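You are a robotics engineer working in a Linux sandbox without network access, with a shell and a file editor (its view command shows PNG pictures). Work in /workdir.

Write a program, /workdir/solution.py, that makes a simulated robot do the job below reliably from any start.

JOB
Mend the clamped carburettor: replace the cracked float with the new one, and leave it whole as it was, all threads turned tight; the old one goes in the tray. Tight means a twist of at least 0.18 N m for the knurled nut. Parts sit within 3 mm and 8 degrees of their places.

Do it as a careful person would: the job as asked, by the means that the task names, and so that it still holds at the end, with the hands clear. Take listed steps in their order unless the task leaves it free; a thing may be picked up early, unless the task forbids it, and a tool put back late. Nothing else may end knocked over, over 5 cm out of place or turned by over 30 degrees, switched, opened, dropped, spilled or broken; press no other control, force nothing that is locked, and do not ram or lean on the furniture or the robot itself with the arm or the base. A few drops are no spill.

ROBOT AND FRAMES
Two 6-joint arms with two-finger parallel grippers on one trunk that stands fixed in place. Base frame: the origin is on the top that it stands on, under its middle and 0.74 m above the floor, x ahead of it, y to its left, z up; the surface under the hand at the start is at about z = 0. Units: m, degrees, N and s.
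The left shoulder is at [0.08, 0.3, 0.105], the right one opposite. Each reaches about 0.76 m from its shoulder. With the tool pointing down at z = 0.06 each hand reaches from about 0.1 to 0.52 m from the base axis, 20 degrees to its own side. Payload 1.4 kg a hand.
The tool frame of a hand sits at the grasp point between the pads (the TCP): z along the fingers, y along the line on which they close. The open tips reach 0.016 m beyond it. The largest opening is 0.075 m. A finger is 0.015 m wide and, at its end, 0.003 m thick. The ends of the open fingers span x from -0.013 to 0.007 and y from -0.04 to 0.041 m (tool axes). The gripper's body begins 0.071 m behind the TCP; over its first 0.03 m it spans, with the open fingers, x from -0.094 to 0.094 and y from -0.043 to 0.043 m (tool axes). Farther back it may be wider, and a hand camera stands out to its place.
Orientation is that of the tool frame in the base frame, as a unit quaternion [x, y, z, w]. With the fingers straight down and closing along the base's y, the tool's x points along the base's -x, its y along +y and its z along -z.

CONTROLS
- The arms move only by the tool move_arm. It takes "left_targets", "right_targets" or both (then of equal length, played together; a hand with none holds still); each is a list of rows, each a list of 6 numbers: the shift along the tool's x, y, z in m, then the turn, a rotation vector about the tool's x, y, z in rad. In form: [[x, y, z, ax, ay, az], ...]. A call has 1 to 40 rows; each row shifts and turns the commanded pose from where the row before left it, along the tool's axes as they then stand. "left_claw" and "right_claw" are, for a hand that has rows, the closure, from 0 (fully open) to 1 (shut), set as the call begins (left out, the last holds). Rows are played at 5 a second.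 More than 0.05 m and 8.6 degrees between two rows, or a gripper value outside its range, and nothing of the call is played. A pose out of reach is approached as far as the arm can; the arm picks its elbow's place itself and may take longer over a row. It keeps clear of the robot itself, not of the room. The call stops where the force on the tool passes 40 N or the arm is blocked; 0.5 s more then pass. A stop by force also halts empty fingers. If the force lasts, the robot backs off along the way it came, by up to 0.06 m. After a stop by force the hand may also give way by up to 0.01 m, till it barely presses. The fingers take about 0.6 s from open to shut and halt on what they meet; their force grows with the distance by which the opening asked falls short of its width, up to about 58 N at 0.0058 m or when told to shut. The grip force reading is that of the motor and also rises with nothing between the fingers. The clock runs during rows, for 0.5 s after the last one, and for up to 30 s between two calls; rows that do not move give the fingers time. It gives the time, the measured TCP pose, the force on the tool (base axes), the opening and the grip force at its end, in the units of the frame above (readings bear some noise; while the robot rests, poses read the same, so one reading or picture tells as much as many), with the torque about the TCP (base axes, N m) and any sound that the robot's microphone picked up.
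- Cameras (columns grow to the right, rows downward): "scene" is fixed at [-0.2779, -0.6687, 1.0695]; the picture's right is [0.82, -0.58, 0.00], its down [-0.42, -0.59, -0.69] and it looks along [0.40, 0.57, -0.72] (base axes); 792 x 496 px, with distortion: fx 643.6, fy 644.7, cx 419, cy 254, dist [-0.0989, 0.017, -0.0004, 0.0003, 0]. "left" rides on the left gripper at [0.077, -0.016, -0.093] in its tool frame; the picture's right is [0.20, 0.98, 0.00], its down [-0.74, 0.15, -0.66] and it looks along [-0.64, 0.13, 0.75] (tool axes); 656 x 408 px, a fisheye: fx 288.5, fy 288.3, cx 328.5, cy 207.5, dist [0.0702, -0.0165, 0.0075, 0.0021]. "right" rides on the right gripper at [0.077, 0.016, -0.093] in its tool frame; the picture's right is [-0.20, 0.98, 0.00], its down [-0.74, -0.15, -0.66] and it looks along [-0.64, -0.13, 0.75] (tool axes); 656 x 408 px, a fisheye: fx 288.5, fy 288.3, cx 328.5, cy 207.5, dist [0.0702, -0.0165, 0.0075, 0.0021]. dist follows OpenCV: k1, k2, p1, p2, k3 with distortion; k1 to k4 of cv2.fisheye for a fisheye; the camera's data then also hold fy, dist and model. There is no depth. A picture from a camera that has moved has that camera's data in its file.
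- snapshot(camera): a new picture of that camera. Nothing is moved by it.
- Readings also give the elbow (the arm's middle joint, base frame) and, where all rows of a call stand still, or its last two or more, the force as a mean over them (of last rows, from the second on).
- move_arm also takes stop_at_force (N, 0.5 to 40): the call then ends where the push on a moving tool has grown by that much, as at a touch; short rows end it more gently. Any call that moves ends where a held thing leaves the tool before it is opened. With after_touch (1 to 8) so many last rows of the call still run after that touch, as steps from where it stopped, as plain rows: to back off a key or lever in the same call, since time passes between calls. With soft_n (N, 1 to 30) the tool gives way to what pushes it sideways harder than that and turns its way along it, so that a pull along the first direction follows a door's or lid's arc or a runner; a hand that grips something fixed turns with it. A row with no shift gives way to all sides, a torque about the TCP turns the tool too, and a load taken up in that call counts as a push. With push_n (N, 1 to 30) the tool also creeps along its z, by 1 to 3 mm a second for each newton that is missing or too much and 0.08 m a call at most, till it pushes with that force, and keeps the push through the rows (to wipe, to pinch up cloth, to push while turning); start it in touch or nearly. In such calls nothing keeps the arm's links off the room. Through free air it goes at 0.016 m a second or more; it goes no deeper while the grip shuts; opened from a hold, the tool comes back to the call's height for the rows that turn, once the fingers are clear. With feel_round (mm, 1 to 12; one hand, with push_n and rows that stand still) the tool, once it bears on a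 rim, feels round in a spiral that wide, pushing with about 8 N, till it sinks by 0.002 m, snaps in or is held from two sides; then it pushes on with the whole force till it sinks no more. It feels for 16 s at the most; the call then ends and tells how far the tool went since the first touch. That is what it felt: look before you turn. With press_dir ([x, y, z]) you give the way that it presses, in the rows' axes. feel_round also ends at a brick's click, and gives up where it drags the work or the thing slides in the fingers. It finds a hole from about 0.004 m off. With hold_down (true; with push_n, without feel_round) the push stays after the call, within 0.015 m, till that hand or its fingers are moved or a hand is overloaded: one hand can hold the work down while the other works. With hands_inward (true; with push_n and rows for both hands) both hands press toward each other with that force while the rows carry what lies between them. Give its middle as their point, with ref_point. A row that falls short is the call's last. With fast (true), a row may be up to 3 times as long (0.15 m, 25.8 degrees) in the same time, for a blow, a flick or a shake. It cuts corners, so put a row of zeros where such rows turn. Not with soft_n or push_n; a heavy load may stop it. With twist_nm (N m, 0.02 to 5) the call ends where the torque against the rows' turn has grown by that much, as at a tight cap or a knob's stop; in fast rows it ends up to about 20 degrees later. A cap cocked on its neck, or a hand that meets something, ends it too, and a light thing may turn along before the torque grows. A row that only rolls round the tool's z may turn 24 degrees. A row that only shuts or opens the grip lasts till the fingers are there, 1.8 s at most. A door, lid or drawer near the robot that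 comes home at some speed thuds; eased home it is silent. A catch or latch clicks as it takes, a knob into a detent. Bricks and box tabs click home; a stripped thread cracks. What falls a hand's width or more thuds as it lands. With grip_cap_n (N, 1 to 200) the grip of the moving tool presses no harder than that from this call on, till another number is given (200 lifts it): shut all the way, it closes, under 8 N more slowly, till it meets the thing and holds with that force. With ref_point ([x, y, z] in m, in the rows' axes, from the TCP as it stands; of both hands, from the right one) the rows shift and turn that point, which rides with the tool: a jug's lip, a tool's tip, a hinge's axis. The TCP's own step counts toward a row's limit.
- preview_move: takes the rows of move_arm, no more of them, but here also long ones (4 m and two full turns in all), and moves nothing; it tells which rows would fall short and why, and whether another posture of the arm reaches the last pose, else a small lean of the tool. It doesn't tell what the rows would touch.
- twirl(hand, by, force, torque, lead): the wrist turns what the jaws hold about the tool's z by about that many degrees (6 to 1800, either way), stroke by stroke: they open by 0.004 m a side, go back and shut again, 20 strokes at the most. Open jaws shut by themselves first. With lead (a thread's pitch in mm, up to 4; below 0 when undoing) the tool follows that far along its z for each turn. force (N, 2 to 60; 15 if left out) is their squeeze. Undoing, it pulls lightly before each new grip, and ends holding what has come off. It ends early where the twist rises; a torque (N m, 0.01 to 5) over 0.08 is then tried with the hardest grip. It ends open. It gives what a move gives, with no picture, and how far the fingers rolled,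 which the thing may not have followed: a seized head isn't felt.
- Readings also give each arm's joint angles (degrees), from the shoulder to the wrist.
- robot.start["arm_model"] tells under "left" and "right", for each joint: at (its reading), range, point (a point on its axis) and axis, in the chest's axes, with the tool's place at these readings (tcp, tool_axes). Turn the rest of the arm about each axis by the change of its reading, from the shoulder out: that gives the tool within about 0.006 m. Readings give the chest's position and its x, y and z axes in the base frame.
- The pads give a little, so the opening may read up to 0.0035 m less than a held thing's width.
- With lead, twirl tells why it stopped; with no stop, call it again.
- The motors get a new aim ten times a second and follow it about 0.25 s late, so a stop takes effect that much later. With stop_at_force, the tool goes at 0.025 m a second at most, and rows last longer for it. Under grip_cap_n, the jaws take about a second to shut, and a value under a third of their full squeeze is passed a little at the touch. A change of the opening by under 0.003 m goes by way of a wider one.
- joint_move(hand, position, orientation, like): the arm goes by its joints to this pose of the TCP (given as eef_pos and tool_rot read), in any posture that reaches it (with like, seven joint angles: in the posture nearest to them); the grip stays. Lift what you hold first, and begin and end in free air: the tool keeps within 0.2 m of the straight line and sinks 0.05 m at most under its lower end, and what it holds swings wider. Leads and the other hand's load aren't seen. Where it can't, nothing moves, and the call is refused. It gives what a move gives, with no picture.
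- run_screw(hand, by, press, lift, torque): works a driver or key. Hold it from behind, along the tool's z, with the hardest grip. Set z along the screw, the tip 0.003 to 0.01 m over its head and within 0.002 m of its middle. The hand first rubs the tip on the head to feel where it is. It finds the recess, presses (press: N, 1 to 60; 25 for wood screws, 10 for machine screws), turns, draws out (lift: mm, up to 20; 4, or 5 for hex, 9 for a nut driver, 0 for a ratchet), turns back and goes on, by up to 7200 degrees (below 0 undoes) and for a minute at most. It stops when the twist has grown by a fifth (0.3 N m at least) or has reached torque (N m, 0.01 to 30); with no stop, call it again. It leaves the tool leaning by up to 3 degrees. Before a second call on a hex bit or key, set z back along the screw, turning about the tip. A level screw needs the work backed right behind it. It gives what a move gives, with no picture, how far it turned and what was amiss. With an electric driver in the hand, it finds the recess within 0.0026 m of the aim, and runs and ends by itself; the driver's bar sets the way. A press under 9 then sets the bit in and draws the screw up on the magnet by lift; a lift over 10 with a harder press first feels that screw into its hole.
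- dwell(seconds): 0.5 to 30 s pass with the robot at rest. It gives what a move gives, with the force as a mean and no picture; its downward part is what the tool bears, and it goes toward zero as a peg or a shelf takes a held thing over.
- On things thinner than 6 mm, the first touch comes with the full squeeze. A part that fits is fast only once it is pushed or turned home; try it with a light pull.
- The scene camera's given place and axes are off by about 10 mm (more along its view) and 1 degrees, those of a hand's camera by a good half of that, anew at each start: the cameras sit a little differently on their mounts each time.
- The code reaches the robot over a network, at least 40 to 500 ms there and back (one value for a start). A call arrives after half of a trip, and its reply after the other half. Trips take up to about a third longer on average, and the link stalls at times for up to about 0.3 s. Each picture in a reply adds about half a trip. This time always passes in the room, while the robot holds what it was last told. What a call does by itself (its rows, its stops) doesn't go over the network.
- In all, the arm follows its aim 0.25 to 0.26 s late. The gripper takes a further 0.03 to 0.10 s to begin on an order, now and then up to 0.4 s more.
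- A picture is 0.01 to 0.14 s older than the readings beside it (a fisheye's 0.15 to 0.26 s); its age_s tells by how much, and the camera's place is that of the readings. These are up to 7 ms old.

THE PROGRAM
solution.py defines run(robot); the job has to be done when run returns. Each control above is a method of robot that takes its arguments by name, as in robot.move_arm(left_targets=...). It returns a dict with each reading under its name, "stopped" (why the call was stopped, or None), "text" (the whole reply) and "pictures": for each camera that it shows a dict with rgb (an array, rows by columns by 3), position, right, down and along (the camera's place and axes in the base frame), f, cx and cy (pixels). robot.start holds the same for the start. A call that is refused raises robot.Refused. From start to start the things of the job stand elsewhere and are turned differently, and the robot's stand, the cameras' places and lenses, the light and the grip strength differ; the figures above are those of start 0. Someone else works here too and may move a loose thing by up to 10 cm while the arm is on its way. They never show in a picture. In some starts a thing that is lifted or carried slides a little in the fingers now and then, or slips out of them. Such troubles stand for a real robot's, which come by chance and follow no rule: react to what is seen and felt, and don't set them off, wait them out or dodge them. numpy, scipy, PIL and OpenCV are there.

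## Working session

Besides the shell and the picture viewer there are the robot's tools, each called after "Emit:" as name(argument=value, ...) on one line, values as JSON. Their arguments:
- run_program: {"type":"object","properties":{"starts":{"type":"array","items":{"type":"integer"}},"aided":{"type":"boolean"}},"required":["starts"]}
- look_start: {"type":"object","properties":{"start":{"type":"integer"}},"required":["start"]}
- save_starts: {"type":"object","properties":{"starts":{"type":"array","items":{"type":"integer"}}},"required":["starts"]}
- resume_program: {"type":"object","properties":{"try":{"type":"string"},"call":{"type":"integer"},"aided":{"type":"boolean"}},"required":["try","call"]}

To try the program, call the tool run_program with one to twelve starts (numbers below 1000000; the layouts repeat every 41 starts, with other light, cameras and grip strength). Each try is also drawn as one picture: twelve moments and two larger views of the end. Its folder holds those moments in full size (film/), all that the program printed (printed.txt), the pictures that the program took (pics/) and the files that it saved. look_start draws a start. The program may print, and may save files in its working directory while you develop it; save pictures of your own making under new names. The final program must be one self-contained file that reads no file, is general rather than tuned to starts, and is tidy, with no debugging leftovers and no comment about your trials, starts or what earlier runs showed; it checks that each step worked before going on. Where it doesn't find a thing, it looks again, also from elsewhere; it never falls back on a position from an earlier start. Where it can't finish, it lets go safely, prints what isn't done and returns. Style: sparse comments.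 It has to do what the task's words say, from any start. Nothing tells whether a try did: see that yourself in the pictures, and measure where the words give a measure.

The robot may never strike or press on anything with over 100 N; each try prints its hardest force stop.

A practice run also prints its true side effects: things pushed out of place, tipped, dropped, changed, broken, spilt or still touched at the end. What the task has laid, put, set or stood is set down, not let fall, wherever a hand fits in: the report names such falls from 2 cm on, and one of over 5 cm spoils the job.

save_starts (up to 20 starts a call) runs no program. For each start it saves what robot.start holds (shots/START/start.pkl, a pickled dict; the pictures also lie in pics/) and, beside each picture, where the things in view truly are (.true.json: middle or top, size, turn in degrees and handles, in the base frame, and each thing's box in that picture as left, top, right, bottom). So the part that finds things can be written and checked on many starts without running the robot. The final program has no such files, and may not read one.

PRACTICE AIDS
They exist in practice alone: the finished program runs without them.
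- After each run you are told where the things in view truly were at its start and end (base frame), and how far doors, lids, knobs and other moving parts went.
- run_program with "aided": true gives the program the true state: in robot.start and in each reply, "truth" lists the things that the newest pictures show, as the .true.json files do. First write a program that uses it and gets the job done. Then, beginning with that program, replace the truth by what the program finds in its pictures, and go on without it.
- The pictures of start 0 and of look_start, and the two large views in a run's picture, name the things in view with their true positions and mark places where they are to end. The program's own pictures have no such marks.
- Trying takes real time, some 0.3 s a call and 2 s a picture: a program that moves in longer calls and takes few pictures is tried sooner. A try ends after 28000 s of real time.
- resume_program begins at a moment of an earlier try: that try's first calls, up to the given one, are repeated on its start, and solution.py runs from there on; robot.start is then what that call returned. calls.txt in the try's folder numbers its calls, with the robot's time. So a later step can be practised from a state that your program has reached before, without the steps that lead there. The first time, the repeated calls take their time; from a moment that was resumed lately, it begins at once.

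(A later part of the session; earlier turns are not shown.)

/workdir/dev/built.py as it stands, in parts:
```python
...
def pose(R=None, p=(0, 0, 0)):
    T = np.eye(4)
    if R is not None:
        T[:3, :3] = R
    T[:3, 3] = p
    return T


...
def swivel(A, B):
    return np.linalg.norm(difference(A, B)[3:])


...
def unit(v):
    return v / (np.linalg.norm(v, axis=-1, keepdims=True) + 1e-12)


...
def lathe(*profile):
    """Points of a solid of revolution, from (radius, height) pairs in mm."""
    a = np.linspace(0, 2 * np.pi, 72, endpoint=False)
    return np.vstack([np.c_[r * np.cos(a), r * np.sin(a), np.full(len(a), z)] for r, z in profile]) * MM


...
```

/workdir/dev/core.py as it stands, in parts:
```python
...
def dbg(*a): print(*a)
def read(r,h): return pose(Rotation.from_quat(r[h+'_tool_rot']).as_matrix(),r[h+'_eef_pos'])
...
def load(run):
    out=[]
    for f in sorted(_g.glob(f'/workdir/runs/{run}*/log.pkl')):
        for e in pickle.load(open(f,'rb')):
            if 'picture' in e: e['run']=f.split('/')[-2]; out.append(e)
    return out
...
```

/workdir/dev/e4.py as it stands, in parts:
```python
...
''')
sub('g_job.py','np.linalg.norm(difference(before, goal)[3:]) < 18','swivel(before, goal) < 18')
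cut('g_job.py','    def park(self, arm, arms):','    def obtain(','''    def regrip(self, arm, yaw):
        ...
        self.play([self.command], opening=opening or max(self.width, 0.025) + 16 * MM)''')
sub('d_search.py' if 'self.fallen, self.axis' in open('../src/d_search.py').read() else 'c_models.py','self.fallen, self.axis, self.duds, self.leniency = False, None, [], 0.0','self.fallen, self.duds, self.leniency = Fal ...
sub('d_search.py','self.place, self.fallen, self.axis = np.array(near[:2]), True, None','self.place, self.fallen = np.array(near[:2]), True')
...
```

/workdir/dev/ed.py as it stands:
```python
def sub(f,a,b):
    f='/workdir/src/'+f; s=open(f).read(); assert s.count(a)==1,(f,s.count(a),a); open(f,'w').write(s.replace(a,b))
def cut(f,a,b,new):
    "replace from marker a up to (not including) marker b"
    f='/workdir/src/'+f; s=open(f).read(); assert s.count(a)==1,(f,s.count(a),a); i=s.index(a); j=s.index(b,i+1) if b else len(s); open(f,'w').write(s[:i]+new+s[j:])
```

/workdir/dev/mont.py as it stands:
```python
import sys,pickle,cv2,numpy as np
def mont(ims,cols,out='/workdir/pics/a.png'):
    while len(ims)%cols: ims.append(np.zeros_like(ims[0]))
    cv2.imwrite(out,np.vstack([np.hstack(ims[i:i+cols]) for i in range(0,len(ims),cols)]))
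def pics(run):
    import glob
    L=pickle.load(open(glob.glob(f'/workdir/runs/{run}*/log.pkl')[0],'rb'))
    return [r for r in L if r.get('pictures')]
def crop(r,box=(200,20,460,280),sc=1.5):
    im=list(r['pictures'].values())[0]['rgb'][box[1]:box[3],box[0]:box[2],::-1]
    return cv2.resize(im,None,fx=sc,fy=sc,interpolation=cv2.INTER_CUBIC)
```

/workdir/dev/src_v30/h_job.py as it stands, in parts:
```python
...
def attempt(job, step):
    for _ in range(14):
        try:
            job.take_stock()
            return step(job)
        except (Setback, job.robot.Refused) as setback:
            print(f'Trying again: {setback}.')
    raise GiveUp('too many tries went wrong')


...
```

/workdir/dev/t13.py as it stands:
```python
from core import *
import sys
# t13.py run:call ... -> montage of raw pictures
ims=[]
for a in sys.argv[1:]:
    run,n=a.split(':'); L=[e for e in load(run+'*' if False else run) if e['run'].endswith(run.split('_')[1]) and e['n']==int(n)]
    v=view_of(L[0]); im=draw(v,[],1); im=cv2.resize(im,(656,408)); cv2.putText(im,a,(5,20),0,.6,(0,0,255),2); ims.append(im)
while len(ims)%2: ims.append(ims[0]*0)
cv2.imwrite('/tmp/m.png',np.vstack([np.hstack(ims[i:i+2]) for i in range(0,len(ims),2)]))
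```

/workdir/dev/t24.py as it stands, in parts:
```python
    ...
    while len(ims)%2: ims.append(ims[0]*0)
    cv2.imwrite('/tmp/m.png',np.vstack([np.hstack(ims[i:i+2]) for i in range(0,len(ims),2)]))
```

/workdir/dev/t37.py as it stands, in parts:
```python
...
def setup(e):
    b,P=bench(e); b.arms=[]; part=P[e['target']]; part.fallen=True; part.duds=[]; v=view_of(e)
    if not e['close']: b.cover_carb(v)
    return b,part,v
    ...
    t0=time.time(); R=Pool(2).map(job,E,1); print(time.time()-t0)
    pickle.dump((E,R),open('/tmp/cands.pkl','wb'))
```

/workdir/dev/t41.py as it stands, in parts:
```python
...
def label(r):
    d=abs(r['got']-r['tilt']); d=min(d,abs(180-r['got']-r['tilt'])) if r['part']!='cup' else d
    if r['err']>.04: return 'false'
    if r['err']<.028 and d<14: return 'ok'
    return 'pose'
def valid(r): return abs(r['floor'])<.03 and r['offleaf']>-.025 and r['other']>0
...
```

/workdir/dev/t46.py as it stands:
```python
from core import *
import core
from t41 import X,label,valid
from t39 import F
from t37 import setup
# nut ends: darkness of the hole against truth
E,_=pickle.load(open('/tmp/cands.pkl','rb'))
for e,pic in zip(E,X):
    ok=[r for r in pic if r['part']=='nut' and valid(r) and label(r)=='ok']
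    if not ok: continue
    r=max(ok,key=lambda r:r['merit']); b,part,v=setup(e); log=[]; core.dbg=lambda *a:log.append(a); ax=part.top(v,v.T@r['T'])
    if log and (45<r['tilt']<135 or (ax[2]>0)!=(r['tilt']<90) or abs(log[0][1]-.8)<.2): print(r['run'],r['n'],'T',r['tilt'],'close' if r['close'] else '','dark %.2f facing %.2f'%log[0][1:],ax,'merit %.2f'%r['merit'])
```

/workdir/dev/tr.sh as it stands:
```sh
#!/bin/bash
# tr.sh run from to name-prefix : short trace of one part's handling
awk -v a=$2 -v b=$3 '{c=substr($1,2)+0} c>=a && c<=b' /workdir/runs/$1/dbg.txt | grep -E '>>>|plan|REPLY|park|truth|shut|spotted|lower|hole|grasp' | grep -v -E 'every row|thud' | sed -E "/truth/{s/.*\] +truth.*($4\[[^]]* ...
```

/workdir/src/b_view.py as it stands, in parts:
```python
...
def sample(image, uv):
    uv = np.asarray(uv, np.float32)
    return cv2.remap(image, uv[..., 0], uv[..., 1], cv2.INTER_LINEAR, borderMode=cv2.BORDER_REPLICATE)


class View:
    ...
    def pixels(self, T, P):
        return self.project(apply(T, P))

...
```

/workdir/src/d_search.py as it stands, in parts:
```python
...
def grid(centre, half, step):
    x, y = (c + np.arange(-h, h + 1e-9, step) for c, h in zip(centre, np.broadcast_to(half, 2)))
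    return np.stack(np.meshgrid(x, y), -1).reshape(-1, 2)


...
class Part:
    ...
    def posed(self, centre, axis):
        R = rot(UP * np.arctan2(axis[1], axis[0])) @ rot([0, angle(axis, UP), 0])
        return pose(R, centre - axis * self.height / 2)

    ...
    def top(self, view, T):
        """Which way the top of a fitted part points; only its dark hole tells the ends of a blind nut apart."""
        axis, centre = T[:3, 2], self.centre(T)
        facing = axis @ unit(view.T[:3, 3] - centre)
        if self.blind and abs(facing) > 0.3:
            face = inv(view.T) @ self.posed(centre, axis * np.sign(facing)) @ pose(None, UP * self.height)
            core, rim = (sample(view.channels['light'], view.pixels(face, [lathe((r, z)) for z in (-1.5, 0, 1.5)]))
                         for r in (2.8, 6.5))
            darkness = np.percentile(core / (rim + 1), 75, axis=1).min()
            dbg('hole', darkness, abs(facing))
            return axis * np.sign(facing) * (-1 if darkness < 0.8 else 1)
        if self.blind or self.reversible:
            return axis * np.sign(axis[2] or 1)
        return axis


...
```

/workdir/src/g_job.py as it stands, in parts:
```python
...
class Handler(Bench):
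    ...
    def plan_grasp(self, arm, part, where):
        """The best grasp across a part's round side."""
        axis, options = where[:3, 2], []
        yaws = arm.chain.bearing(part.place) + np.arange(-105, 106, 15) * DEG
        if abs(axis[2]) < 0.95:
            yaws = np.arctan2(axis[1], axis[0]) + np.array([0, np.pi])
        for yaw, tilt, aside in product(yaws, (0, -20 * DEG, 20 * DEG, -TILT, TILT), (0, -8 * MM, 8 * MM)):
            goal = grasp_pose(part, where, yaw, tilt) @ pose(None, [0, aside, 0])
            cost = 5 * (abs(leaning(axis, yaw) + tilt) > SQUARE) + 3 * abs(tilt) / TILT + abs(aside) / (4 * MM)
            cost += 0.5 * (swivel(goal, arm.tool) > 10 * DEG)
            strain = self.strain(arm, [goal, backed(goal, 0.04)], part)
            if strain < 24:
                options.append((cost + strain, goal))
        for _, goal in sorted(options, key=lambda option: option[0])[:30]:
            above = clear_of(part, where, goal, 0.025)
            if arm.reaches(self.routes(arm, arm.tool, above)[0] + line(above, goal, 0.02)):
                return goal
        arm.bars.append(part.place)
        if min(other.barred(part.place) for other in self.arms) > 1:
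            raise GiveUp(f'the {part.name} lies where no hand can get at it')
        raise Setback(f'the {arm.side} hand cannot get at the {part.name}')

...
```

```bash
cd /workdir/dev; cat > t47.py <<'E'
from core import *
import core
from t41 import X,label,valid
from t37 import setup
E,_=pickle.load(open('/tmp/cands.pkl','rb'))
core.dbg=lambda *a:None
def hole(part,view,T):
    axis,centre=T[:3,2],part.centre(T); facing=axis@unit(view.T[:3,3]-centre)
    face=inv(view.T)@part.posed(centre,axis*np.sign(facing))@pose(None,UP*part.height)
    core_,rim=(sample(view.channels['light'],view.pixels(face,[lathe((r,z)) for z in (-1.5,0,1.5)])) for r in (2.8,6.5))
    old=np.percentile(core_/(rim+1),75,axis=1).min()
    sh=np.pad(grid((0,0),2*MM,.5*MM),((0,0),(0,1)))[:,None]
    a,b=(sample(view.channels['light'],view.pixels(face,lathe((r,0))+sh)) for r in (3.4,6.2))
    ratio=a/(b+1)
    g=grid((0,0),14*MM,.25*MM); n=int(len(g)**.5); im=sample(view.rgb,view.pixels(face,np.pad(g,((0,0),(0,1)))).reshape(n,n,2))
    return abs(facing),old,np.percentile(ratio,75,axis=1).min(),np.percentile(ratio,50,axis=1).min(),im
rows=[]
for e,pic in zip(E,X):
    ok=[r for r in pic if r['part']=='nut' and valid(r) and label(r)=='ok']
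    if not ok: continue
    r=max(ok,key=lambda r:r['merit']); b,part,v=setup(e); h=hole(part,v,v.T@r['T'])
    if h[0]>.3 and r['merit']>.5: rows.append((r,h))
for name,sel in (('up',lambda r:r['tilt']<45),('down',lambda r:r['tilt']>135),('side',lambda r:45<r['tilt']<135)):
    for k in (1,2,3): print(name,k,np.sort([h[k] for r,h in rows if sel(r)])[slice(0,14) if name=='up' else slice(-14,None)])
pick=sorted([x for x in rows if x[0]['tilt']<45],key=lambda x:x[1][2])[:12]+sorted([x for x in rows if x[0]['tilt']>135],key=lambda x:-x[1][2])[:12]+sorted([x for x in rows if 45<x[0]['tilt']<135],key=lambda x:x[1][2])
ims=[]
for r,h in pick:
    im=np.ascontiguousarray(h[4][...,::-1].clip(0,255).astype(np.uint8)); cv2.putText(im,'%.2f %.2f %.2f'%h[1:4],(0,10),0,.38,(255,255,0),1); cv2.putText(im,'T%d f%.2f'%(r['tilt'],h[0]),(0,108),0,.38,(255,255,0),1); ims.append(im)
cv2.imwrite('/tmp/m.png',np.vstack([np.hstack((ims[i:i+12]+[ims[0]*0]*12)[:12]) for i in range(0,len(ims),12)]))
E
python t47.py
```

```text
up 1 [0.83 0.83 0.85 0.86 0.87 0.9  0.9  0.9  0.9  0.92 0.94 0.95 0.96 0.97]
up 2 [0.83 0.84 0.86 0.86 0.87 0.88 0.89 0.89 0.9  0.91 0.93 0.93 0.94 0.94]
up 3 [0.73 0.78 0.8  0.8  0.81 0.82 0.82 0.82 0.83 0.86 0.87 0.88 0.88 0.89]
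down 1 [0.28 0.28 0.3  0.32 0.33 0.34 0.34 0.35 0.37 0.38 0.42 0.52 0.71 0.81]
down 2 [0.3  0.31 0.32 0.32 0.35 0.36 0.37 0.39 0.4  0.43 0.45 0.53 0.62 0.72]
down 3 [0.27 0.28 0.28 0.29 0.29 0.33 0.36 0.37 0.38 0.39 0.41 0.44 0.44 0.63]
side 1 [0.53 0.7  0.75 0.82 0.87 1.02 1.06 1.07 1.1  1.17]
side 2 [0.54 0.69 0.76 0.81 0.9  0.94 1.01 1.02 1.02 1.03]
side 3 [0.49 0.64 0.68 0.68 0.74 0.8  0.81 0.95 0.95 0.98]
```

View /tmp/m.png

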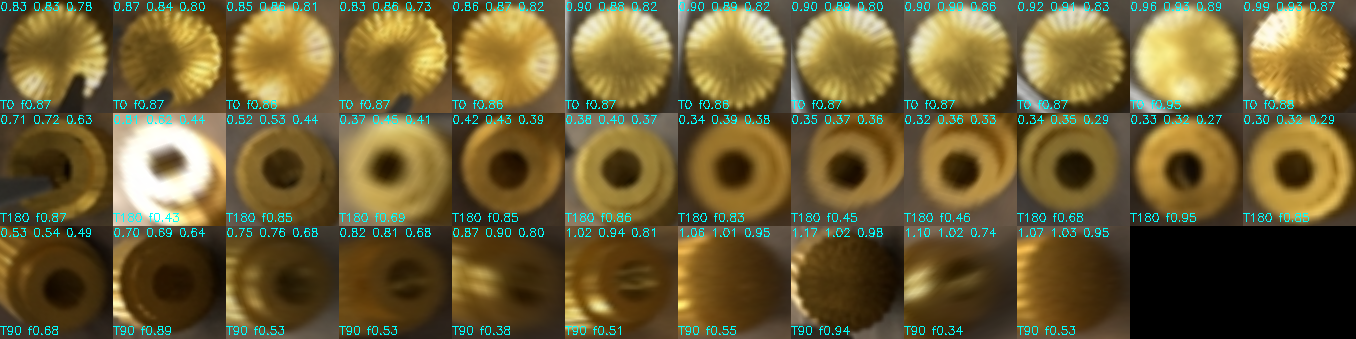

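```bash
cd /workdir/dev; python - <<'E'
s=open('t47.py').read()
s=s.replace("""    a,b=(sample(view.channels['light'],view.pixels(face,lathe((r,0))+sh)) for r in (3.4,6.2))
    ratio=a/(b+1)""","""    a,b,c=(np.log(1+sample(view.channels['light'],view.pixels(face,lathe((r,0))+sh))) for r in (3.7,5.4,7.1))""")
s=s.replace("np.percentile(ratio,75,axis=1).min(),np.percentile(ratio,50,axis=1).min()","np.exp(np.median(a-b,axis=1).min()),np.exp(np.median(a-b-np.minimum(b-c,0),axis=1).min())")
open('t47.py','w').write(s)
E
python t47.py
```

```text
up 1 [0.83 0.83 0.85 0.86 0.87 0.9  0.9  0.9  0.9  0.92 0.94 0.95 0.96 0.97]
up 2 [0.83 0.83 0.86 0.88 0.88 0.88 0.89 0.89 0.9  0.92 0.92 0.92 0.93 0.93]
up 3 [0.88 0.9  0.94 0.96 0.96 0.96 0.97 0.97 0.97 0.97 0.97 0.97 0.97 0.97]
down 1 [0.28 0.28 0.3  0.32 0.33 0.34 0.34 0.35 0.37 0.38 0.42 0.52 0.71 0.81]
down 2 [0.38 0.38 0.39 0.4  0.41 0.43 0.45 0.45 0.48 0.5  0.54 0.55 0.57 0.69]
down 3 [0.46 0.48 0.49 0.49 0.5  0.51 0.52 0.52 0.53 0.55 0.63 0.65 0.7  0.7 ]
side 1 [0.53 0.7  0.75 0.82 0.87 1.02 1.06 1.07 1.1  1.17]
side 2 [0.59 0.71 0.77 0.79 0.83 0.86 0.89 0.97 0.97 0.97]
side 3 [0.64 0.74 0.84 0.87 0.91 0.94 0.99 0.99 1.01 1.01]
```

```bash
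cd /workdir/dev; python - <<'E'
from ed import *
cut('d_search.py',"            core, rim = (sample(","        if self.blind or self.reversible:",'''            shifts = np.pad(grid((0, 0), 2 * MM, 0.5 * MM), ((0, 0), (0, 1)))[:, None]
            core, lip, rim = (np.log(1 + sample(view.channels['light'], view.pixels(face, lathe((r, 0)) + shifts)))
                              for r in (3.7, 5.4, 7.1))
            step = np.median(lip - core - np.maximum(rim - lip, 0), axis=1).max()
            dbg('hole', step, abs(facing))
            return axis * np.sign(facing) * (-1 if step > (0.22 if abs(axis[2]) > 0.5 else 0.05) else 1)
''')
sub('g_job.py','''            cost += 0.5 * (swivel(goal, arm.tool) > 10 * DEG)
''','''            cost += 0.5 * (swivel(goal, arm.tool) > 10 * DEG)
''')
E
python t46.py | awk '{print $1,$2,$4,$0}' | grep -E 'T (90|180)' | cut -c22-120 | head -12; grep -n "def seek" -A16 ../src/f_bench.py | sed -n '18,40p'
```

```text
_start44 79 T 90 close dark 0.10 facing 0.51 [ 0.99 -0.12 -0.03] merit 0.66
3_start46 63 T 180  dark 0.97 facing 0.94 [ 0.01  0.   -1.  ] merit 0.79
3_start46 65 T 180 close dark 0.72 facing 0.68 [-0.  0. -1.] merit 0.80
3_start46 77 T 180  dark 1.00 facing 0.95 [ 0.   -0.01 -1.  ] merit 0.91
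23_start46 124 T 180  dark 0.00 facing 0.78 [-0.  0.  1.] merit 0.44
23_start46 132 T 180 close dark 0.69 facing 0.86 [ 0.01 -0.01 -1.  ] merit 0.87
3_start46 147 T 90 close dark 0.18 facing 0.53 [ 1.   -0.05 -0.05] merit 0.76
24_start50 173 T 180  dark 0.72 facing 0.85 [ 0.    0.01 -1.  ] merit 0.90
24_start50 175 T 180 close dark 0.65 facing 0.45 [-0.01  0.01 -1.  ] merit 0.75
4_start50 189 T 90 close dark 0.30 facing 0.89 [ 0.96 -0.27 -0.01] merit 0.69
24_start50 201 T 180  dark 0.73 facing 0.85 [ 0.    0.01 -1.  ] merit 0.89
24_start50 203 T 180 close dark 0.64 facing 0.46 [-0.01  0.01 -1.  ] merit 0.77
--
357:    def seek(self, part, scenes=()):
358-        """Find a part that is not where it was, or whose place is not yet known."""
359-        hints, part.place = [] if part.place is None else [part.place], None
360-        likely = [found for scene in scenes or self.fresh_overview()[:1]
361-                  for found in sweep(self.cover_fixtures(scene), part.pattern, grid(*BENCH, 0.003), count=2)]
362-        dbg('hints', [(round(s, 2), T[:2, 3]) for s, T in likely])
363-        for part.leniency in (0, 0.07):
364-            for arm in self.lookouts(likeliest(likely, 0.55) + hints):
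365-                found = self.scan(arm, part, arm.tool[:2, 3], 0.18)
366-                if found is not None:
367-                    part.place = part.centre(found)[:2]
368-                    return
369-            part.duds, part.fallen = part.duds[:-2], True
370-        raise GiveUp(f'the {part.name} is nowhere to be seen')
371-
372-    def find_tray(self, arm):
373-        """Look for the tray from where the hand is; the view if it shows."""
--
388:    def seek_tray(self):
389-        self.tray, self.tray_score = None, 0.4
390-        self.fresh_overview()
391-        for arm in self.lookouts([] if self.tray is None else [self.tray[:2, 3]]):
```

```bash
cd /workdir/dev; python - <<'E'
from ed import *
sub('h_job.py','except (Setback, job.robot.Refused) as setback:','except (Setback, job.robot.Refused, ValueError, cv2.error) as setback:')
E
./build.sh ', stop=3, extra=harness.drops(5, 1)' 'harness.QUIET=True'
```

```text
(no output)
```

Emit:
run_program(starts=[76,78,64,69], aided=true)

```text
start 76: the program ran to its end; ended at 2557 s after 814 calls; force stops 0; side effects: none; picture: runs/033_start76/film.png
truly, at the start (base frame, m): clamped carburettor middle [0.091, 0.145, 0.053], turned -98.0 degrees; new float middle [0.196, 0.103, 0.011], turned 135.0 degrees; float cup middle [0.091, 0.145, 0.083], turned -98.0 degrees; knurled nut middle [0.091, 0.145, 0.107], turned -98.0 degrees; choke knob middle [0.448, -0.318, 0.054], slid to 0.0 (shut 0.0, open 0.013); pilot jet middle [0.495, -0.315, 0.083], turned -70.0 degrees; carburettor leaflet middle [0.411, 0.254, 0.133], turned -91.0 degrees; idle screw middle [0.483, -0.352, 0.079], turned to 180.0 degrees (shut 0.0, open 540.0); throttle lever middle [0.47, -0.343,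 0.047], turned to -0.0 degrees (shut 0.0, open 75.0); oily cotton waste middle [0.367, -0.234, 0.016]; stripped carburettor middle [0.493, -0.308, 0.046], turned -70.0 degrees; bowl screw middle [0.51, -0.189, 0.003], turned 72.0 degrees; bowl screw middle [0.56, -0.237, 0.003], turned 9.0 degrees; twin float middle [0.554, -0.201, 0.009], turned -67.0 degrees; plunger nut middle [0.528, -0.164, 0.006], turned -125.0 degrees; pebble middle [0.212, 0.447, 0.002], turned -40.0 degrees
truly, at the end (base frame, m): 
truly, parts that move: choke knob slides from 0 (shut) to 13 (open) mm: 0 at the start, 0 to 0 on the way, 0 at the end; idle screw turns from 0 (shut) to 540 (open) degrees: 180 at the start, 180 to 180 on the way, 180 at the end; throttle lever turns from 0 (shut) to 75 (open) degrees: -0 at the start, -0 to -0 on the way, -0 at the end
[814] FINISHED
real 3248.1917836666107 robot 2556.4

start 78: the program ran to its end; ended at 2044 s after 703 calls; force stops 0; side effects: cf cup on the floor; grit was pushed out of place; picture: runs/033_start78/film.png
truly, at the start (base frame, m): clamped carburettor middle [0.139, 0.115, 0.053], turned -108.0 degrees; new float middle [0.235, -0.011, 0.011], turned -28.0 degrees; float cup middle [0.139, 0.115, 0.083], turned -108.0 degrees; knurled nut middle [0.139, 0.115, 0.107], turned -108.0 degrees; scrap top [0.18, -0.136, 0.004], turned -89.0 degrees; idle screw middle [0.483, -0.252, 0.079], turned to 180.0 degrees (shut 0.0, open 540.0); choke knob middle [0.448, -0.218, 0.054], slid to 0.0 (shut 0.0, open 0.013); throttle lever middle [0.47, -0.243, 0.047], turned to -0.0 degrees (shut 0.0, open 75.0); pebble middle [0.212, 0.547, 0.002], turned -40.0 degrees; stripped carburettor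 middle [0.493, -0.208, 0.046], turned -70.0 degrees; sweet wrapper middle [0.233, 0.559, 0.0], its own corners [[0.211, 0.556, 0.0], [0.249, 0.545, 0.0], [0.255, 0.562, 0.0], [0.216, 0.574, 0.0]], 100% lying open; carburettor leaflet middle [0.373, 0.312, 0.133], turned -88.0 degrees; oily cotton waste middle [0.367, -0.134, 0.016]; float pin middle [0.553, -0.324, 0.001], turned -37.0 degrees; big screwdriver middle [0.307, -0.361, 0.013], turned 33.0 degrees; jet needle middle [0.57, -0.289, 0.001], turned -44.0 degrees
truly, at the end (base frame, m): clamped carburettor middle [0.139, 0.114, 0.053], turned -107.0 degrees; new float middle [0.148, 0.691, 0.011], turned 110.0 degrees; float cup middle [-1.851, 0.497, -0.723], turned 150.0 degrees; knurled nut middle [0.093, 0.167, 0.013], turned -97.0 degrees; cracked float middle [0.139, 0.114, 0.077], turned -107.0 degrees; scrap top [0.18, -0.136, 0.004], turned -89.0 degrees; tray middle [0.18, -0.136, 0.012], turned -89.0 degrees; carburettor leaflet middle [0.373, 0.312, 0.133], turned -88.0 degrees; oily cotton waste middle [0.367, -0.134, 0.016]; big screwdriver middle [0.307, -0.361, 0.013], turned 33.0 degrees; fallen leaf middle [0.02, 0.73, 0.002], turned 153.0 degrees; choke knob middle [0.448, -0.218, 0.054], slid to 0.0 (shut 0.0, open 0.013)
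truly, parts that move: idle screw turns from 0 (shut) to 540 (open) degrees: 180 at the start, 180 to 180 on the way, 180 at the end; choke knob slides from 0 (shut) to 13 (open) mm: 0 at the start, 0 to 0 on the way, 0 at the end; throttle lever turns from 0 (shut) to 75 (open) degrees: -0 at the start, -0 to -0 on the way, -0 at the end
[703] FINISHED
real 2526.485277891159 robot 2043.3

start 64: the program ran to its end; ended at 1033 s after 466 calls; force stops 0; side effects: cf nut was dropped, not set down; picture: runs/033_start64/film.png
truly, at the start (base frame, m): clamped carburettor middle [0.191, 0.149, 0.053], turned -73.0 degrees; new float middle [0.203, -0.031, 0.011], turned -177.0 degrees; float cup middle [0.191, 0.149, 0.083], turned -73.0 degrees; knurled nut middle [0.191, 0.149, 0.107], turned -73.0 degrees; scrap top [0.202, -0.196, 0.004], turned -98.0 degrees; oily cotton waste middle [0.367, -0.334, 0.016]; choke knob middle [0.448, -0.418, 0.054], slid to 0.0 (shut 0.0, open 0.013); bowl screw middle [0.51, -0.289, 0.003], turned 72.0 degrees; sweet wrapper middle [0.233, 0.359, 0.0], its own corners [[0.211, 0.356, 0.0], [0.249, 0.345, 0.0], [0.255, 0.362, 0.0], [0.216, 0.374, 0.0]], 100% lying open; stripped carburettor middle [0.493, -0.408, 0.046], turned -70.0 degrees; pebble middle [0.212, 0.347, 0.002], turned -40.0 degrees; plunger nut middle [0.528, -0.264, 0.006], turned -125.0 degrees; throttle lever middle [0.47, -0.443, 0.047], turned to -0.0 degrees (shut 0.0, open 75.0); idle screw middle [0.483, -0.452, 0.079], turned to 180.0 degrees (shut 0.0, open 540.0); twin float middle [0.554, -0.301, 0.009], turned -67.0 degrees; carburettor leaflet middle [0.414, 0.128, 0.133], turned -88.0 degrees
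truly, at the end (base frame, m): clamped carburettor middle [0.191, 0.149, 0.053], turned -73.0 degrees; new float middle [0.211, 0.285, 0.011], turned 44.0 degrees; float cup middle [0.197, 0.423, 0.017], turned 88.0 degrees; cracked float middle [0.191, 0.149, 0.077], turned -73.0 degrees; scrap top [0.202, -0.196, 0.004], turned -98.0 degrees; pebble middle [0.212, 0.347, 0.002], turned -40.0 degrees; sweet wrapper middle [0.234, 0.348, 0.0], its own corners [[0.215, 0.359, 0.0], [0.238, 0.326, 0.0], [0.252, 0.337, 0.0], [0.23, 0.369, 0.0]], 100% lying open; tray middle [0.202, -0.196, 0.012], turned -98.0 degrees; fallen leaf middle [0.02, 0.53, 0.002], turned 153.0 degrees; carburettor leaflet middle [0.415, 0.127, 0.133], turned -88.0 degrees; oily cotton waste middle [0.367, -0.334, 0.016]
truly, parts that move: choke knob slides from 0 (shut) to 13 (open) mm: 0 at the start, 0 to 0 on the way, 0 at the end; throttle lever turns from 0 (shut) to 75 (open) degrees: -0 at the start, -0 to -0 on the way, -0 at the end; idle screw turns from 0 (shut) to 540 (open) degrees: 180 at the start, 180 to 180 on the way, 180 at the end
[466] FINISHED
real 1304.733031988144 robot 1032.3

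start 69: the program ran to its end; ended at 1315 s after 577 calls; force stops 0; side effects: jet needle was pushed out of place; picture: runs/033_start69/film.png
truly, at the start (base frame, m): clamped carburettor middle [0.123, 0.116, 0.053], turned -67.0 degrees; new float middle [0.284, 0.206, 0.011], turned -127.0 degrees; float cup middle [0.123, 0.116, 0.083], turned -67.0 degrees; knurled nut middle [0.123, 0.116, 0.107], turned -67.0 degrees; scrap top [0.287, -0.011, 0.004], turned 6.0 degrees; idle screw middle [0.483, -0.252, 0.079], turned to 180.0 degrees (shut 0.0, open 540.0); choke knob middle [0.448, -0.218, 0.054], slid to 0.0 (shut 0.0, open 0.013); throttle lever middle [0.47, -0.243, 0.047], turned to -0.0 degrees (shut 0.0, open 75.0); carburettor leaflet middle [0.431, 0.331, 0.133], turned -89.0 degrees; stripped carburettor middle [0.493, -0.208, 0.046], turned -70.0 degrees; oily cotton waste middle [0.367, -0.134, 0.016]; float pin middle [0.553, -0.324, 0.001], turned -37.0 degrees; big screwdriver middle [0.307, -0.361, 0.013], turned 33.0 degrees; jet needle middle [0.57, -0.289, 0.001], turned -44.0 degrees; fallen leaf middle [0.484, -0.452, 0.001], turned -120.0 degrees; float bowl middle [0.572, -0.396, 0.02], turned -48.0 degrees
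truly, at the end (base frame, m): clamped carburettor middle [0.123, 0.116, 0.053], turned -67.0 degrees; new float middle [0.248, 0.206, 0.011], turned -43.0 degrees; float cup middle [0.12, -0.189, 0.026], turned 67.0 degrees; knurled nut middle [0.654, -0.233, 0.008], turned -142.0 degrees; cracked float middle [0.123, 0.115, 0.077], turned -67.0 degrees; scrap top [0.285, -0.012, 0.004], turned 6.0 degrees; big screwdriver middle [0.316, -0.378, 0.013], turned 25.0 degrees; carburettor leaflet middle [0.431, 0.331, 0.133], turned -89.0 degrees; tray middle [0.285, -0.012, 0.012], turned 6.0 degrees; pebble middle [0.212, 0.547, 0.002], turned -40.0 degrees; choke knob middle [0.448, -0.218, 0.054], slid to 0.0 (shut 0.0, open 0.013); fallen leaf middle [0.484, -0.452, 0.001], turned -120.0 degrees; idle screw middle [0.483, -0.252, 0.079], turned to 180.0 degrees (shut 0.0, open 540.0); throttle lever middle [0.47, -0.243, 0.047], turned to -0.0 degrees (shut 0.0, open 75.0); sweet wrapper middle [0.233, 0.559, 0.0], its own corners [[0.211, 0.556, 0.0], [0.249, 0.545, 0.0], [0.255, 0.562, 0.0], [0.216, 0.574, 0.0]], 100% lying open; oily cotton waste middle [0.385, -0.151, 0.016]
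truly, parts that move: idle screw turns from 0 (shut) to 540 (open) degrees: 180 at the start, 180 to 180 on the way, 180 at the end; choke knob slides from 0 (shut) to 13 (open) mm: 0 at the start, 0 to 0 on the way, 0 at the end; throttle lever turns from 0 (shut) to 75 (open) degrees: -0 at the start, -0 to -0 on the way, -0 at the end
[577] FINISHED
real 1685.7181808948517 robot 1315.1
```

```bash
cd /workdir; for s in 76 78 64 69; do echo "== $s"; grep -E '####' runs/033_start$s/dbg.txt | grep RESULT | cut -c1-170; done
```

```text
== 76
[502 1869] #### RESULT cup ([134, -483, 17], 180) calls 97 502 secs 1633 FAIL too many tries went wrong
[639 2201] #### RESULT nut ([122, -76, 13], 90) calls 518 639 secs 294 OK
[701 2322] #### RESULT nut ([278, -351, 8], 0) calls 662 701 secs 76 OK
[756 2439] #### RESULT new float ([168, -24, 19], 153) calls 715 756 secs 89 OK
[814 2556] #### RESULT nut [] calls 772 814 secs 82 WRONG []
== 78
[144 325] #### RESULT new float ([289, -451, 11], 0) calls 101 144 secs 80 OK
[235 509] #### RESULT nut ([240, 130, 8], 180) calls 159 235 secs 151 OK
[402 954] #### RESULT nut ([248, 126, 8], 180) calls 249 402 secs 420 FAIL the nut is nowhere to be seen
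[556 1597] #### RESULT cup ([-1017, 1014, -714], 90) calls 418 556 secs 606 FAIL the cup is nowhere to be seen
[703 2043] #### RESULT new float ([148, 691, 11], 0) calls 573 703 secs 395 FAIL the new float is nowhere to be seen
== 64
[113 251] #### RESULT nut ([274, 142, 8], 0) calls 93 113 secs 40 OK
[236 478] #### RESULT cup ([297, 223, 27], 146) calls 127 236 secs 202 OK
[271 545] #### RESULT nut ([240, 379, 8], 0) calls 251 271 secs 38 OK
[321 645] #### RESULT new float ([111, 96, 11], 180) calls 290 321 secs 69 OK
[466 1032] #### RESULT nut ([79, 913, 8], 180) calls 336 466 secs 357 FAIL the nut is nowhere to be seen
== 69
[195 399] #### RESULT cup ([120, -189, 26], 90) calls 89 195 secs 199 FAIL the cup lies where no hand can get at it
[293 632] #### RESULT nut ([351, -97, 13], 90) calls 211 293 secs 195 OK
[355 747] #### RESULT nut ([239, -182, 8], 0) calls 309 355 secs 83 OK
[503 1168] #### RESULT nut ([654, -233, 8], 180) calls 371 503 secs 388 FAIL the nut is nowhere to be seen
[577 1315] #### RESULT new float ([266, -5, 15], 0) calls 519 577 secs 112 OK
```

```bash
cd /workdir; echo 76; dev/tr.sh 033_start76 97 260 float 150 | grep -v -E 'spotted cup 0.(53|46) False' | head -50; echo 76b; dev/tr.sh 033_start76 772 814 knurl 150 | head -20
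```

```text
76
  true float[134, -483, 0]T180
[100 241] spotted cup 0.776 [ 116.8  -472.94   38.38]
[101 241] plan cup -26.809 0.0 [-0.05  0.01 -1.  ]
[104 254] spotted cup 0.761 [ 139.45 -481.     18.68]
[107 263] grasp cup miss [-2.65  0.4  10.88] [-2.4  0.  14.9]
[109 267] >>> the fingers missed the cup.
[114 274] spotted cup 0.71 [ 127.91 -471.41   23.72]
[115 274] plan cup -68.375 0.0 [-0.01  0.01 -1.  ]
[118 286] spotted cup 0.747 [ 135.39 -482.03   26.44]
[121 294] grasp cup miss [-0.4  -0.53  4.  ] [ 0.9 -0.5  5.5]
[122 296] shut cup 0.051
  true float[248, -366, 112]T179
[125 301] park cup [ 0.22 -0.36] pitch 181.352
[128 311] lower -0.009 height 12.578 [-0.9  3.3 26.5]
  true float[219, -362, 0]T180
[133 322] grasp cup miss [-6.18 -1.01  5.23] [0.8 1.5 1.9]
[134 324] shut cup 0.05
  true float[216, -360, 22]T180
[138 333] lower -0.009 height 8.07 [-2.   0.9 14.2]
[143 343] grasp cup miss [ 0.35 -0.3  -1.64] [0.4 0.3 0.5]
[144 345] shut cup 0.05
  true float[233, -331, 22]T180
[148 355] lower -0.009 height 8.468 [-2.7 -4.4 22.1]
  true float[221, -366, -10]T90
[154 366] spotted cup 0.704 [ 205.31 -357.7    42.92]
[155 366] plan cup -108.578 0.0 [ 0.32  0.95 -0.  ]
[158 378] >>> the cup has been moved.
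[161 387] spotted cup 0.605 [ 205.27 -357.74   42.08]
[162 387] plan cup -108.525 0.0 [ 0.32  0.95 -0.  ]
[165 399] >>> the cup has been moved.
[168 407] spotted cup 0.547 [ 205.26 -357.9    42.11]
[169 407] plan cup -108.088 0.0 [0.31 0.95 0.  ]
[172 419] >>> the cup has been moved.
[244 742] spotted cup 0.621 [ 205.63 -356.57   41.94]
[244 742] >>> the cup was not where it had been.
[247 753] spotted cup 0.615 [ 205.35 -357.56   42.28]
[248 753] plan cup -108.221 0.0 [ 0.31  0.95 -0.  ]
[251 764] >>> the cup has been moved.
[254 772] spotted cup 0.532 [ 205.51 -357.61   42.15]
[255 772] plan cup -108.474 0.0 [0.32 0.95 0.  ]
[258 784] >>> the cup has been moved.
76b
[775 2479] spotted nut 0.724 [ 213.21 -236.13   24.67]
[775 2479] hole 0.017 0.936
[776 2479] plan nut 67.662 0.0 [0.01 0.   1.  ]
[779 2488] spotted nut 0.818 [ 221.42 -235.91   25.9 ]
[779 2488] hole -0.048 0.829
[782 2495] grasp nut miss [-0.65  0.62 -0.68] [ 0.5 -0.2  0.4]
[783 2497] shut nut 0.025
[786 2504] park nut [0.16 0.  ] pitch 0.935
[789 2508] park nut [0.16 0.  ] pitch 1.238
[790 2513] lower -0.009 height 13.636 [-0.6 -1.3 13.8]
[797 2529] spotted nut 0.895 [171.6  -11.48   5.34]
[798 2529] plan nut -70.282 0.0 [-0. -0.  1.]
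[801 2534] spotted nut 0.938 [167.96 -11.9    3.29]
[804 2540] grasp nut miss [ 1.53 -0.98  1.23] [1.  0.4 1.2]
[805 2542] shut nut 0.025
[811 2549] park nut [0.16 0.  ] pitch 0.301
[812 2554] lower -0.009 height -4.546 [-0.3  0.2  6. ]
[814 2556] >>> FINISHED
```

```bash
cd /workdir; echo 78; dev/tr.sh 033_start78 249 330 knurl 150 | grep -v -E 'spotted nut 0.(53|46) False' | head -36; grep -E 'regrip' runs/033_start78/dbg.txt | cut -c1-150; echo 69; dev/tr.sh 033_start69 89 195 float 130 | grep -v preview | head -30
```

```text
78
  true knurl[248, 126, 0]T180
[252 538] spotted nut 0.888 [241.13 126.75  14.6 ]
[252 538] hole 0.486 0.822
[253 538] plan nut -28.727 20.0 [ 0.01 -0.   -1.  ]
[256 549] spotted nut 0.889 [242.35 122.5   12.32]
[256 549] hole 0.908 0.656
[259 555] grasp nut miss [1.01 0.06 0.7 ] [ 0.4 -0.9  0.6]
[260 557] shut nut 0.025
  true knurl[199, 320, 117]T160
[263 562] park nut [0.2  0.32] pitch 200.012
[265 567] >>> the nut slipped from the fingers.
  true knurl[93, 167, -3]T90
[180 399] regrip nut 180.0 0.92 0.888 [-4.07  3.89  5.17] [-0.05  2.43  3.61] [ 0.2  0.1 -0.2]
[190 419] regrip nut 90.0 0.671 0.578 [-2.22  8.03 -9.17] [1.15 2.78 4.29] [-0.2  0.1  0.3]
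69
  true float[120, -189, -9]T90
[92 204] spotted cup 0.53 False
[98 227] spotted cup 0.53 False
[101 247] spotted cup 0.53 False
[104 262] spotted cup 0.53 False
[107 278] spotted cup 0.53 False
[112 299] spotted cup 0.53 False
[115 310] spotted cup 0.621 [ 115.03 -183.43   12.26]
[115 310] >>> the cup was not where it had been.
[121 328] spotted cup 0.814 [ 125.91 -196.48   28.23]
[151 328] >>> the right hand cannot get at the cup.
[156 355] spotted cup 0.57 [ 129.1  -200.68   16.45]
[156 355] >>> the left hand cannot get at the cup.
[161 373] spotted cup 0.828 [ 125.69 -196.58   27.86]
[190 373] >>> the right hand cannot get at the cup.
[195 399] spotted cup 0.599 [ 128.61 -198.07   18.86]
```

```bash
cd /workdir; grep -E '^\[(12[0-9]|1[34][0-9]) ' runs/033_start76/dbg.txt | grep -E 'regrip|grip |lower|truth' | cut -c1-170;  grep -E '^\[(158) ' runs/033_start76/dbg.txt | grep -E 'spot' | sort -t']' -k5 | awk '{print $NF, $0}' | sort -rn | head -4 | cut -c1-170; grep -E 'offsets|carb \[' runs/033_start76/dbg.txt | awk -F'[][ ]' '$2<130' | tail -4; cd dev; python t13.py 033_start76:132 033_start76:142 033_start76:158 033_start69:92 033_start69:121 033_start78:268
```

```text
[125 301]   truth new[196, 103, 0] float[248, -366, 112]T179 knurl[239, 191, 0] crack[92, 144, 66] tray[247, -124, 0]
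[125 301] grip cup [0.67 0.34 0.12 0.46] [  0.16  -0.05 -13.7 ] [ 0.21 -0.05 -5.7   5.32 10.88  0.  ]
[128 311] lower -0.009 height 12.578 [-0.9  3.3 26.5]
[132 318]   truth new[196, 103, 0] float[219, -362, 0]T180 knurl[239, 191, 0] crack[92, 144, 66] tray[247, -124, 0]
[132 318] regrip cup 180.0 0.504 0.6 [ 9.82  1.97 -4.73] [0.98 0.89 4.3 ] [ 1.   0.2 -0.1]
[136 326]   truth new[196, 103, 0] float[216, -360, 22]T180 knurl[239, 191, 0] crack[92, 144, 66] tray[247, -124, 0]
[136 326] grip cup [0.43 0.49 0.44 0.29] [ 5.85  0.48 -6.99] [ 0.13  0.48 -1.02 -1.5   2.05 -0.  ]
[138 333] lower -0.009 height 8.07 [-2.   0.9 14.2]
[142 340] regrip cup 90.0 0.266 0.111 [1.57 3.87 2.34] [0.86 1.34 3.1 ] [0.5 0.  0.3]
[146 347]   truth new[196, 103, 0] float[233, -331, 22]T180 knurl[239, 191, 0] crack[92, 144, 66] tray[247, -124, 0]
[146 347] grip cup [0.27 0.2  0.21 0.15] [12.28  0.31 13.29] [ 0.41  0.31  2.25 -0.37  1.19 -0.  ]
[148 355] lower -0.009 height 8.468 [-2.7 -4.4 22.1]
0.453 [158 378] spot cup 0.32 -0.055 [0.57 0.21 0.49] 303 [ 210.31 -360.24   38.67] [0.37 0.93 0.05] 0.453
0.386 [158 378] spot cup 0.5 -0.02 [0.46 0.12 0.41] 282 [ 205.21 -364.71   27.44] [0.38 0.92 0.03] 0.386
0.327 [158 378] spot cup 0.5 -0.02 [0.42] 127 [ 203.11 -371.92   24.34] [ 0.57 -0.82 -0.01] 0.327
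0.319 [158 378] spot cup 0.32 -0.055 [0.4  0.2  0.42 0.2 ] 489 [ 207.64 -368.12   27.57] [ 0.01  0.01 -1.  ] 0.319
[67 171] offsets [-0.03  0.47  0.21  0.39  0.1  -0.3 ]
[72 182] offsets [ 0.02 -0.14  0.37  0.46  0.42  0.08]
[83 208] carb [ 93.35 135.72] 80.781 [ 0.99  2.63 -1.65 -0.28  0.41 -0.31] [ 0.83  2.03 -5.07  7.44 -0.95 -0.49]
[83 208] offsets [ 0.83  2.03 -5.07  7.44 -0.95 -0.49]Traceback (most recent call last):
  File "/workdir/dev/t13.py", line 7, in <module>
    v=view_of(L[0]); im=draw(v,[],1); im=cv2.resize(im,(656,408)); cv2.putText(im,a,(5,20),0,.6,(0,0,255),2); ims.append(im)
              ~^^^
IndexError: list index out of range
```

View /tmp/m.png

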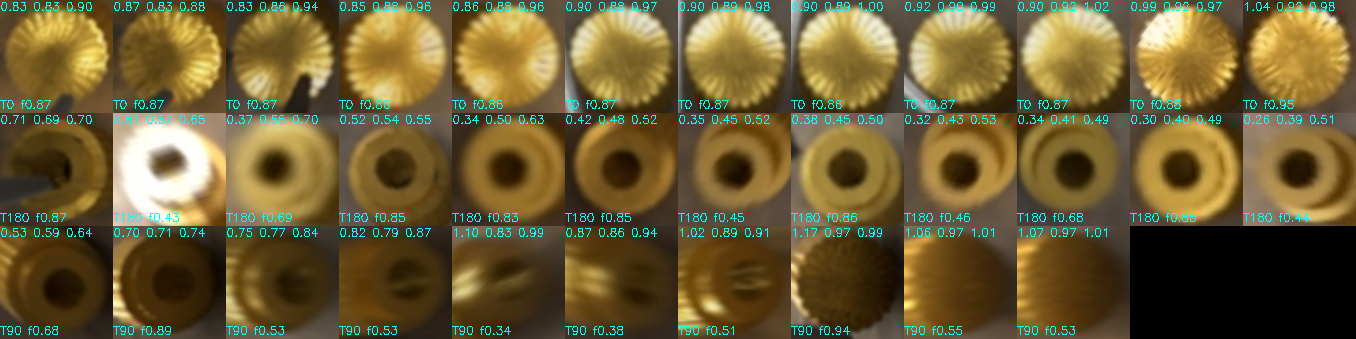

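```bash
cd /workdir/dev; grep -E '^\[(26[5-9]|27[0-3]) ' ../runs/033_start78/dbg.txt | grep -E 'truth|spotted' | cut -c1-120; python t13.py 033_start76:136 033_start76:142 033_start76:146 033_start76:158 033_start69:92 033_start69:121
```

```text
[271 574]   truth new[262, 6, 0] float[128, -18, 0] knurl[93, 167, -3]T90 crack[139, 114, 66] tray[180, -136, 0]
[271 574] spotted nut 0.53 False
```

View /tmp/m.png

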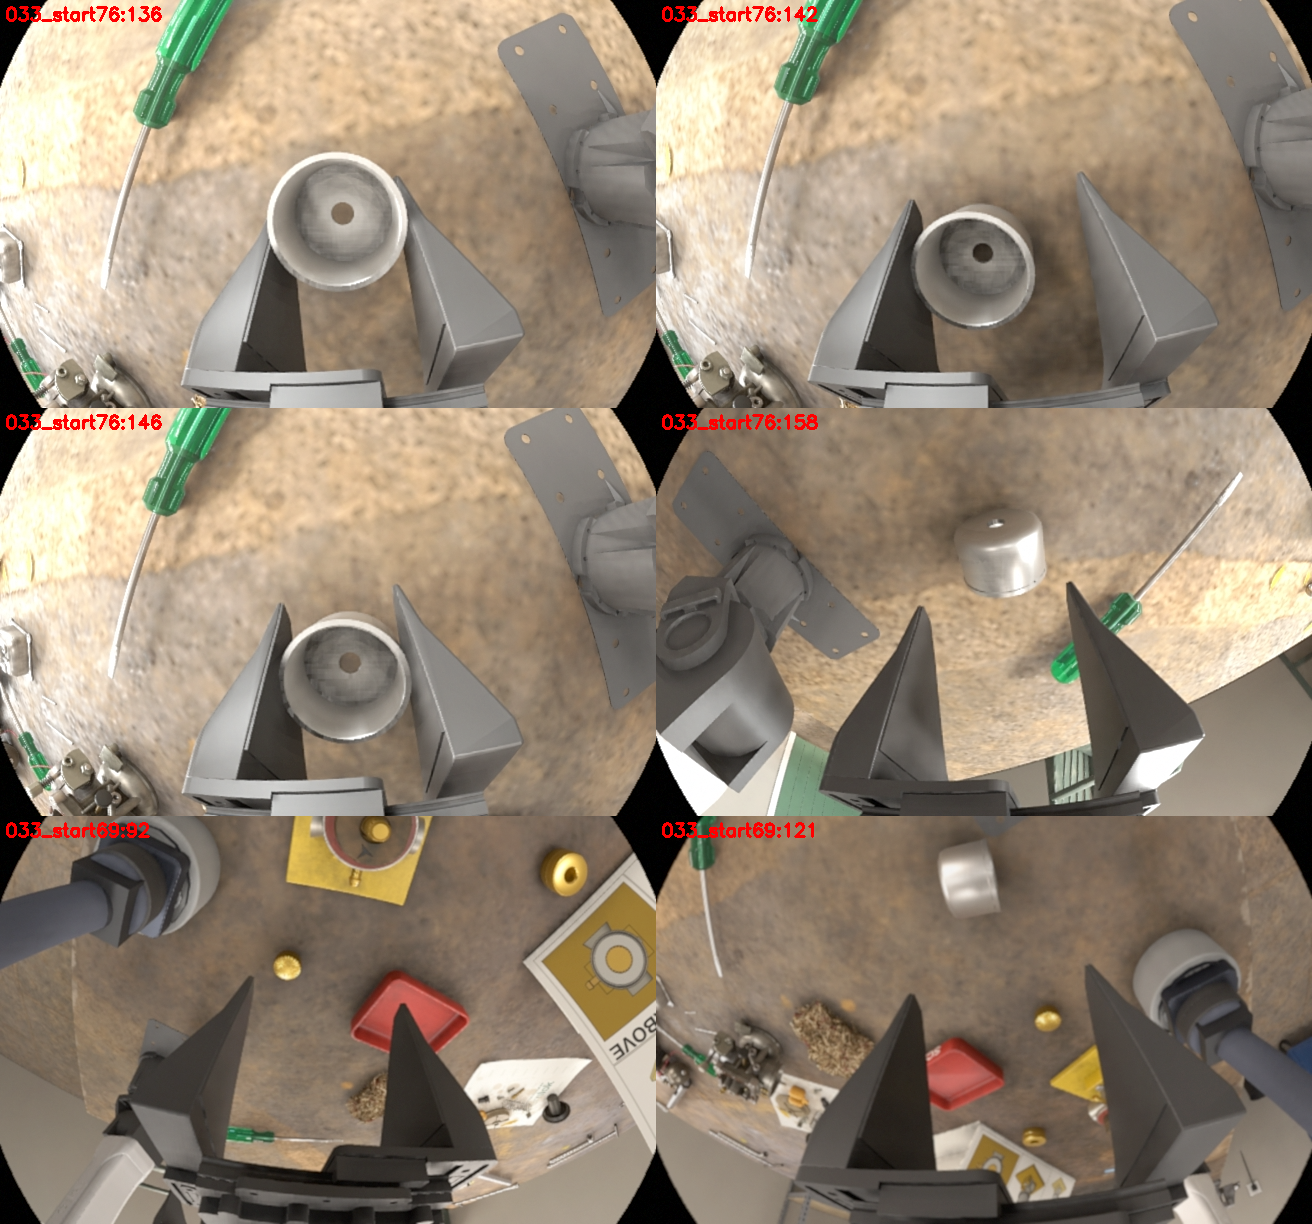

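```bash
cd /workdir/dev; awk -F'[][ ]' '$2>=268 && $2<=340' ../runs/033_start78/dbg.txt | grep -E 'spot nut' | awk '{s=$0; gsub(/[][]/," ",s); n=split(s,a," "); x=a[n-6]; y=a[n-5]; if ((x-93)^2+(y-167)^2<900) print a[1], a[n], x, y, a[n-4]}' | sort -k1,1n -k2,2rn | awk '$1!=l{print; l=$1}'; grep -E 'truth' ../runs/033_start78/dbg.txt | awk -F'[][ ]' '$2>=268 && $2<=340 && /knurl/{printf "%s ", $2}'; python t13.py $(grep -E 'truth' ../runs/033_start78/dbg.txt | awk -F'[][ ]' '$2>=268 && $2<=340 && /knurl/{print "033_start78:"$2}' | head -4)
```

```text
289 0.424 86.49 158.79 20.57
330 0.385 81.31 156.12 18.69
271 277 280 283 286 289 294 297 300 308 311 316 319 322 327 330 335 338 
```

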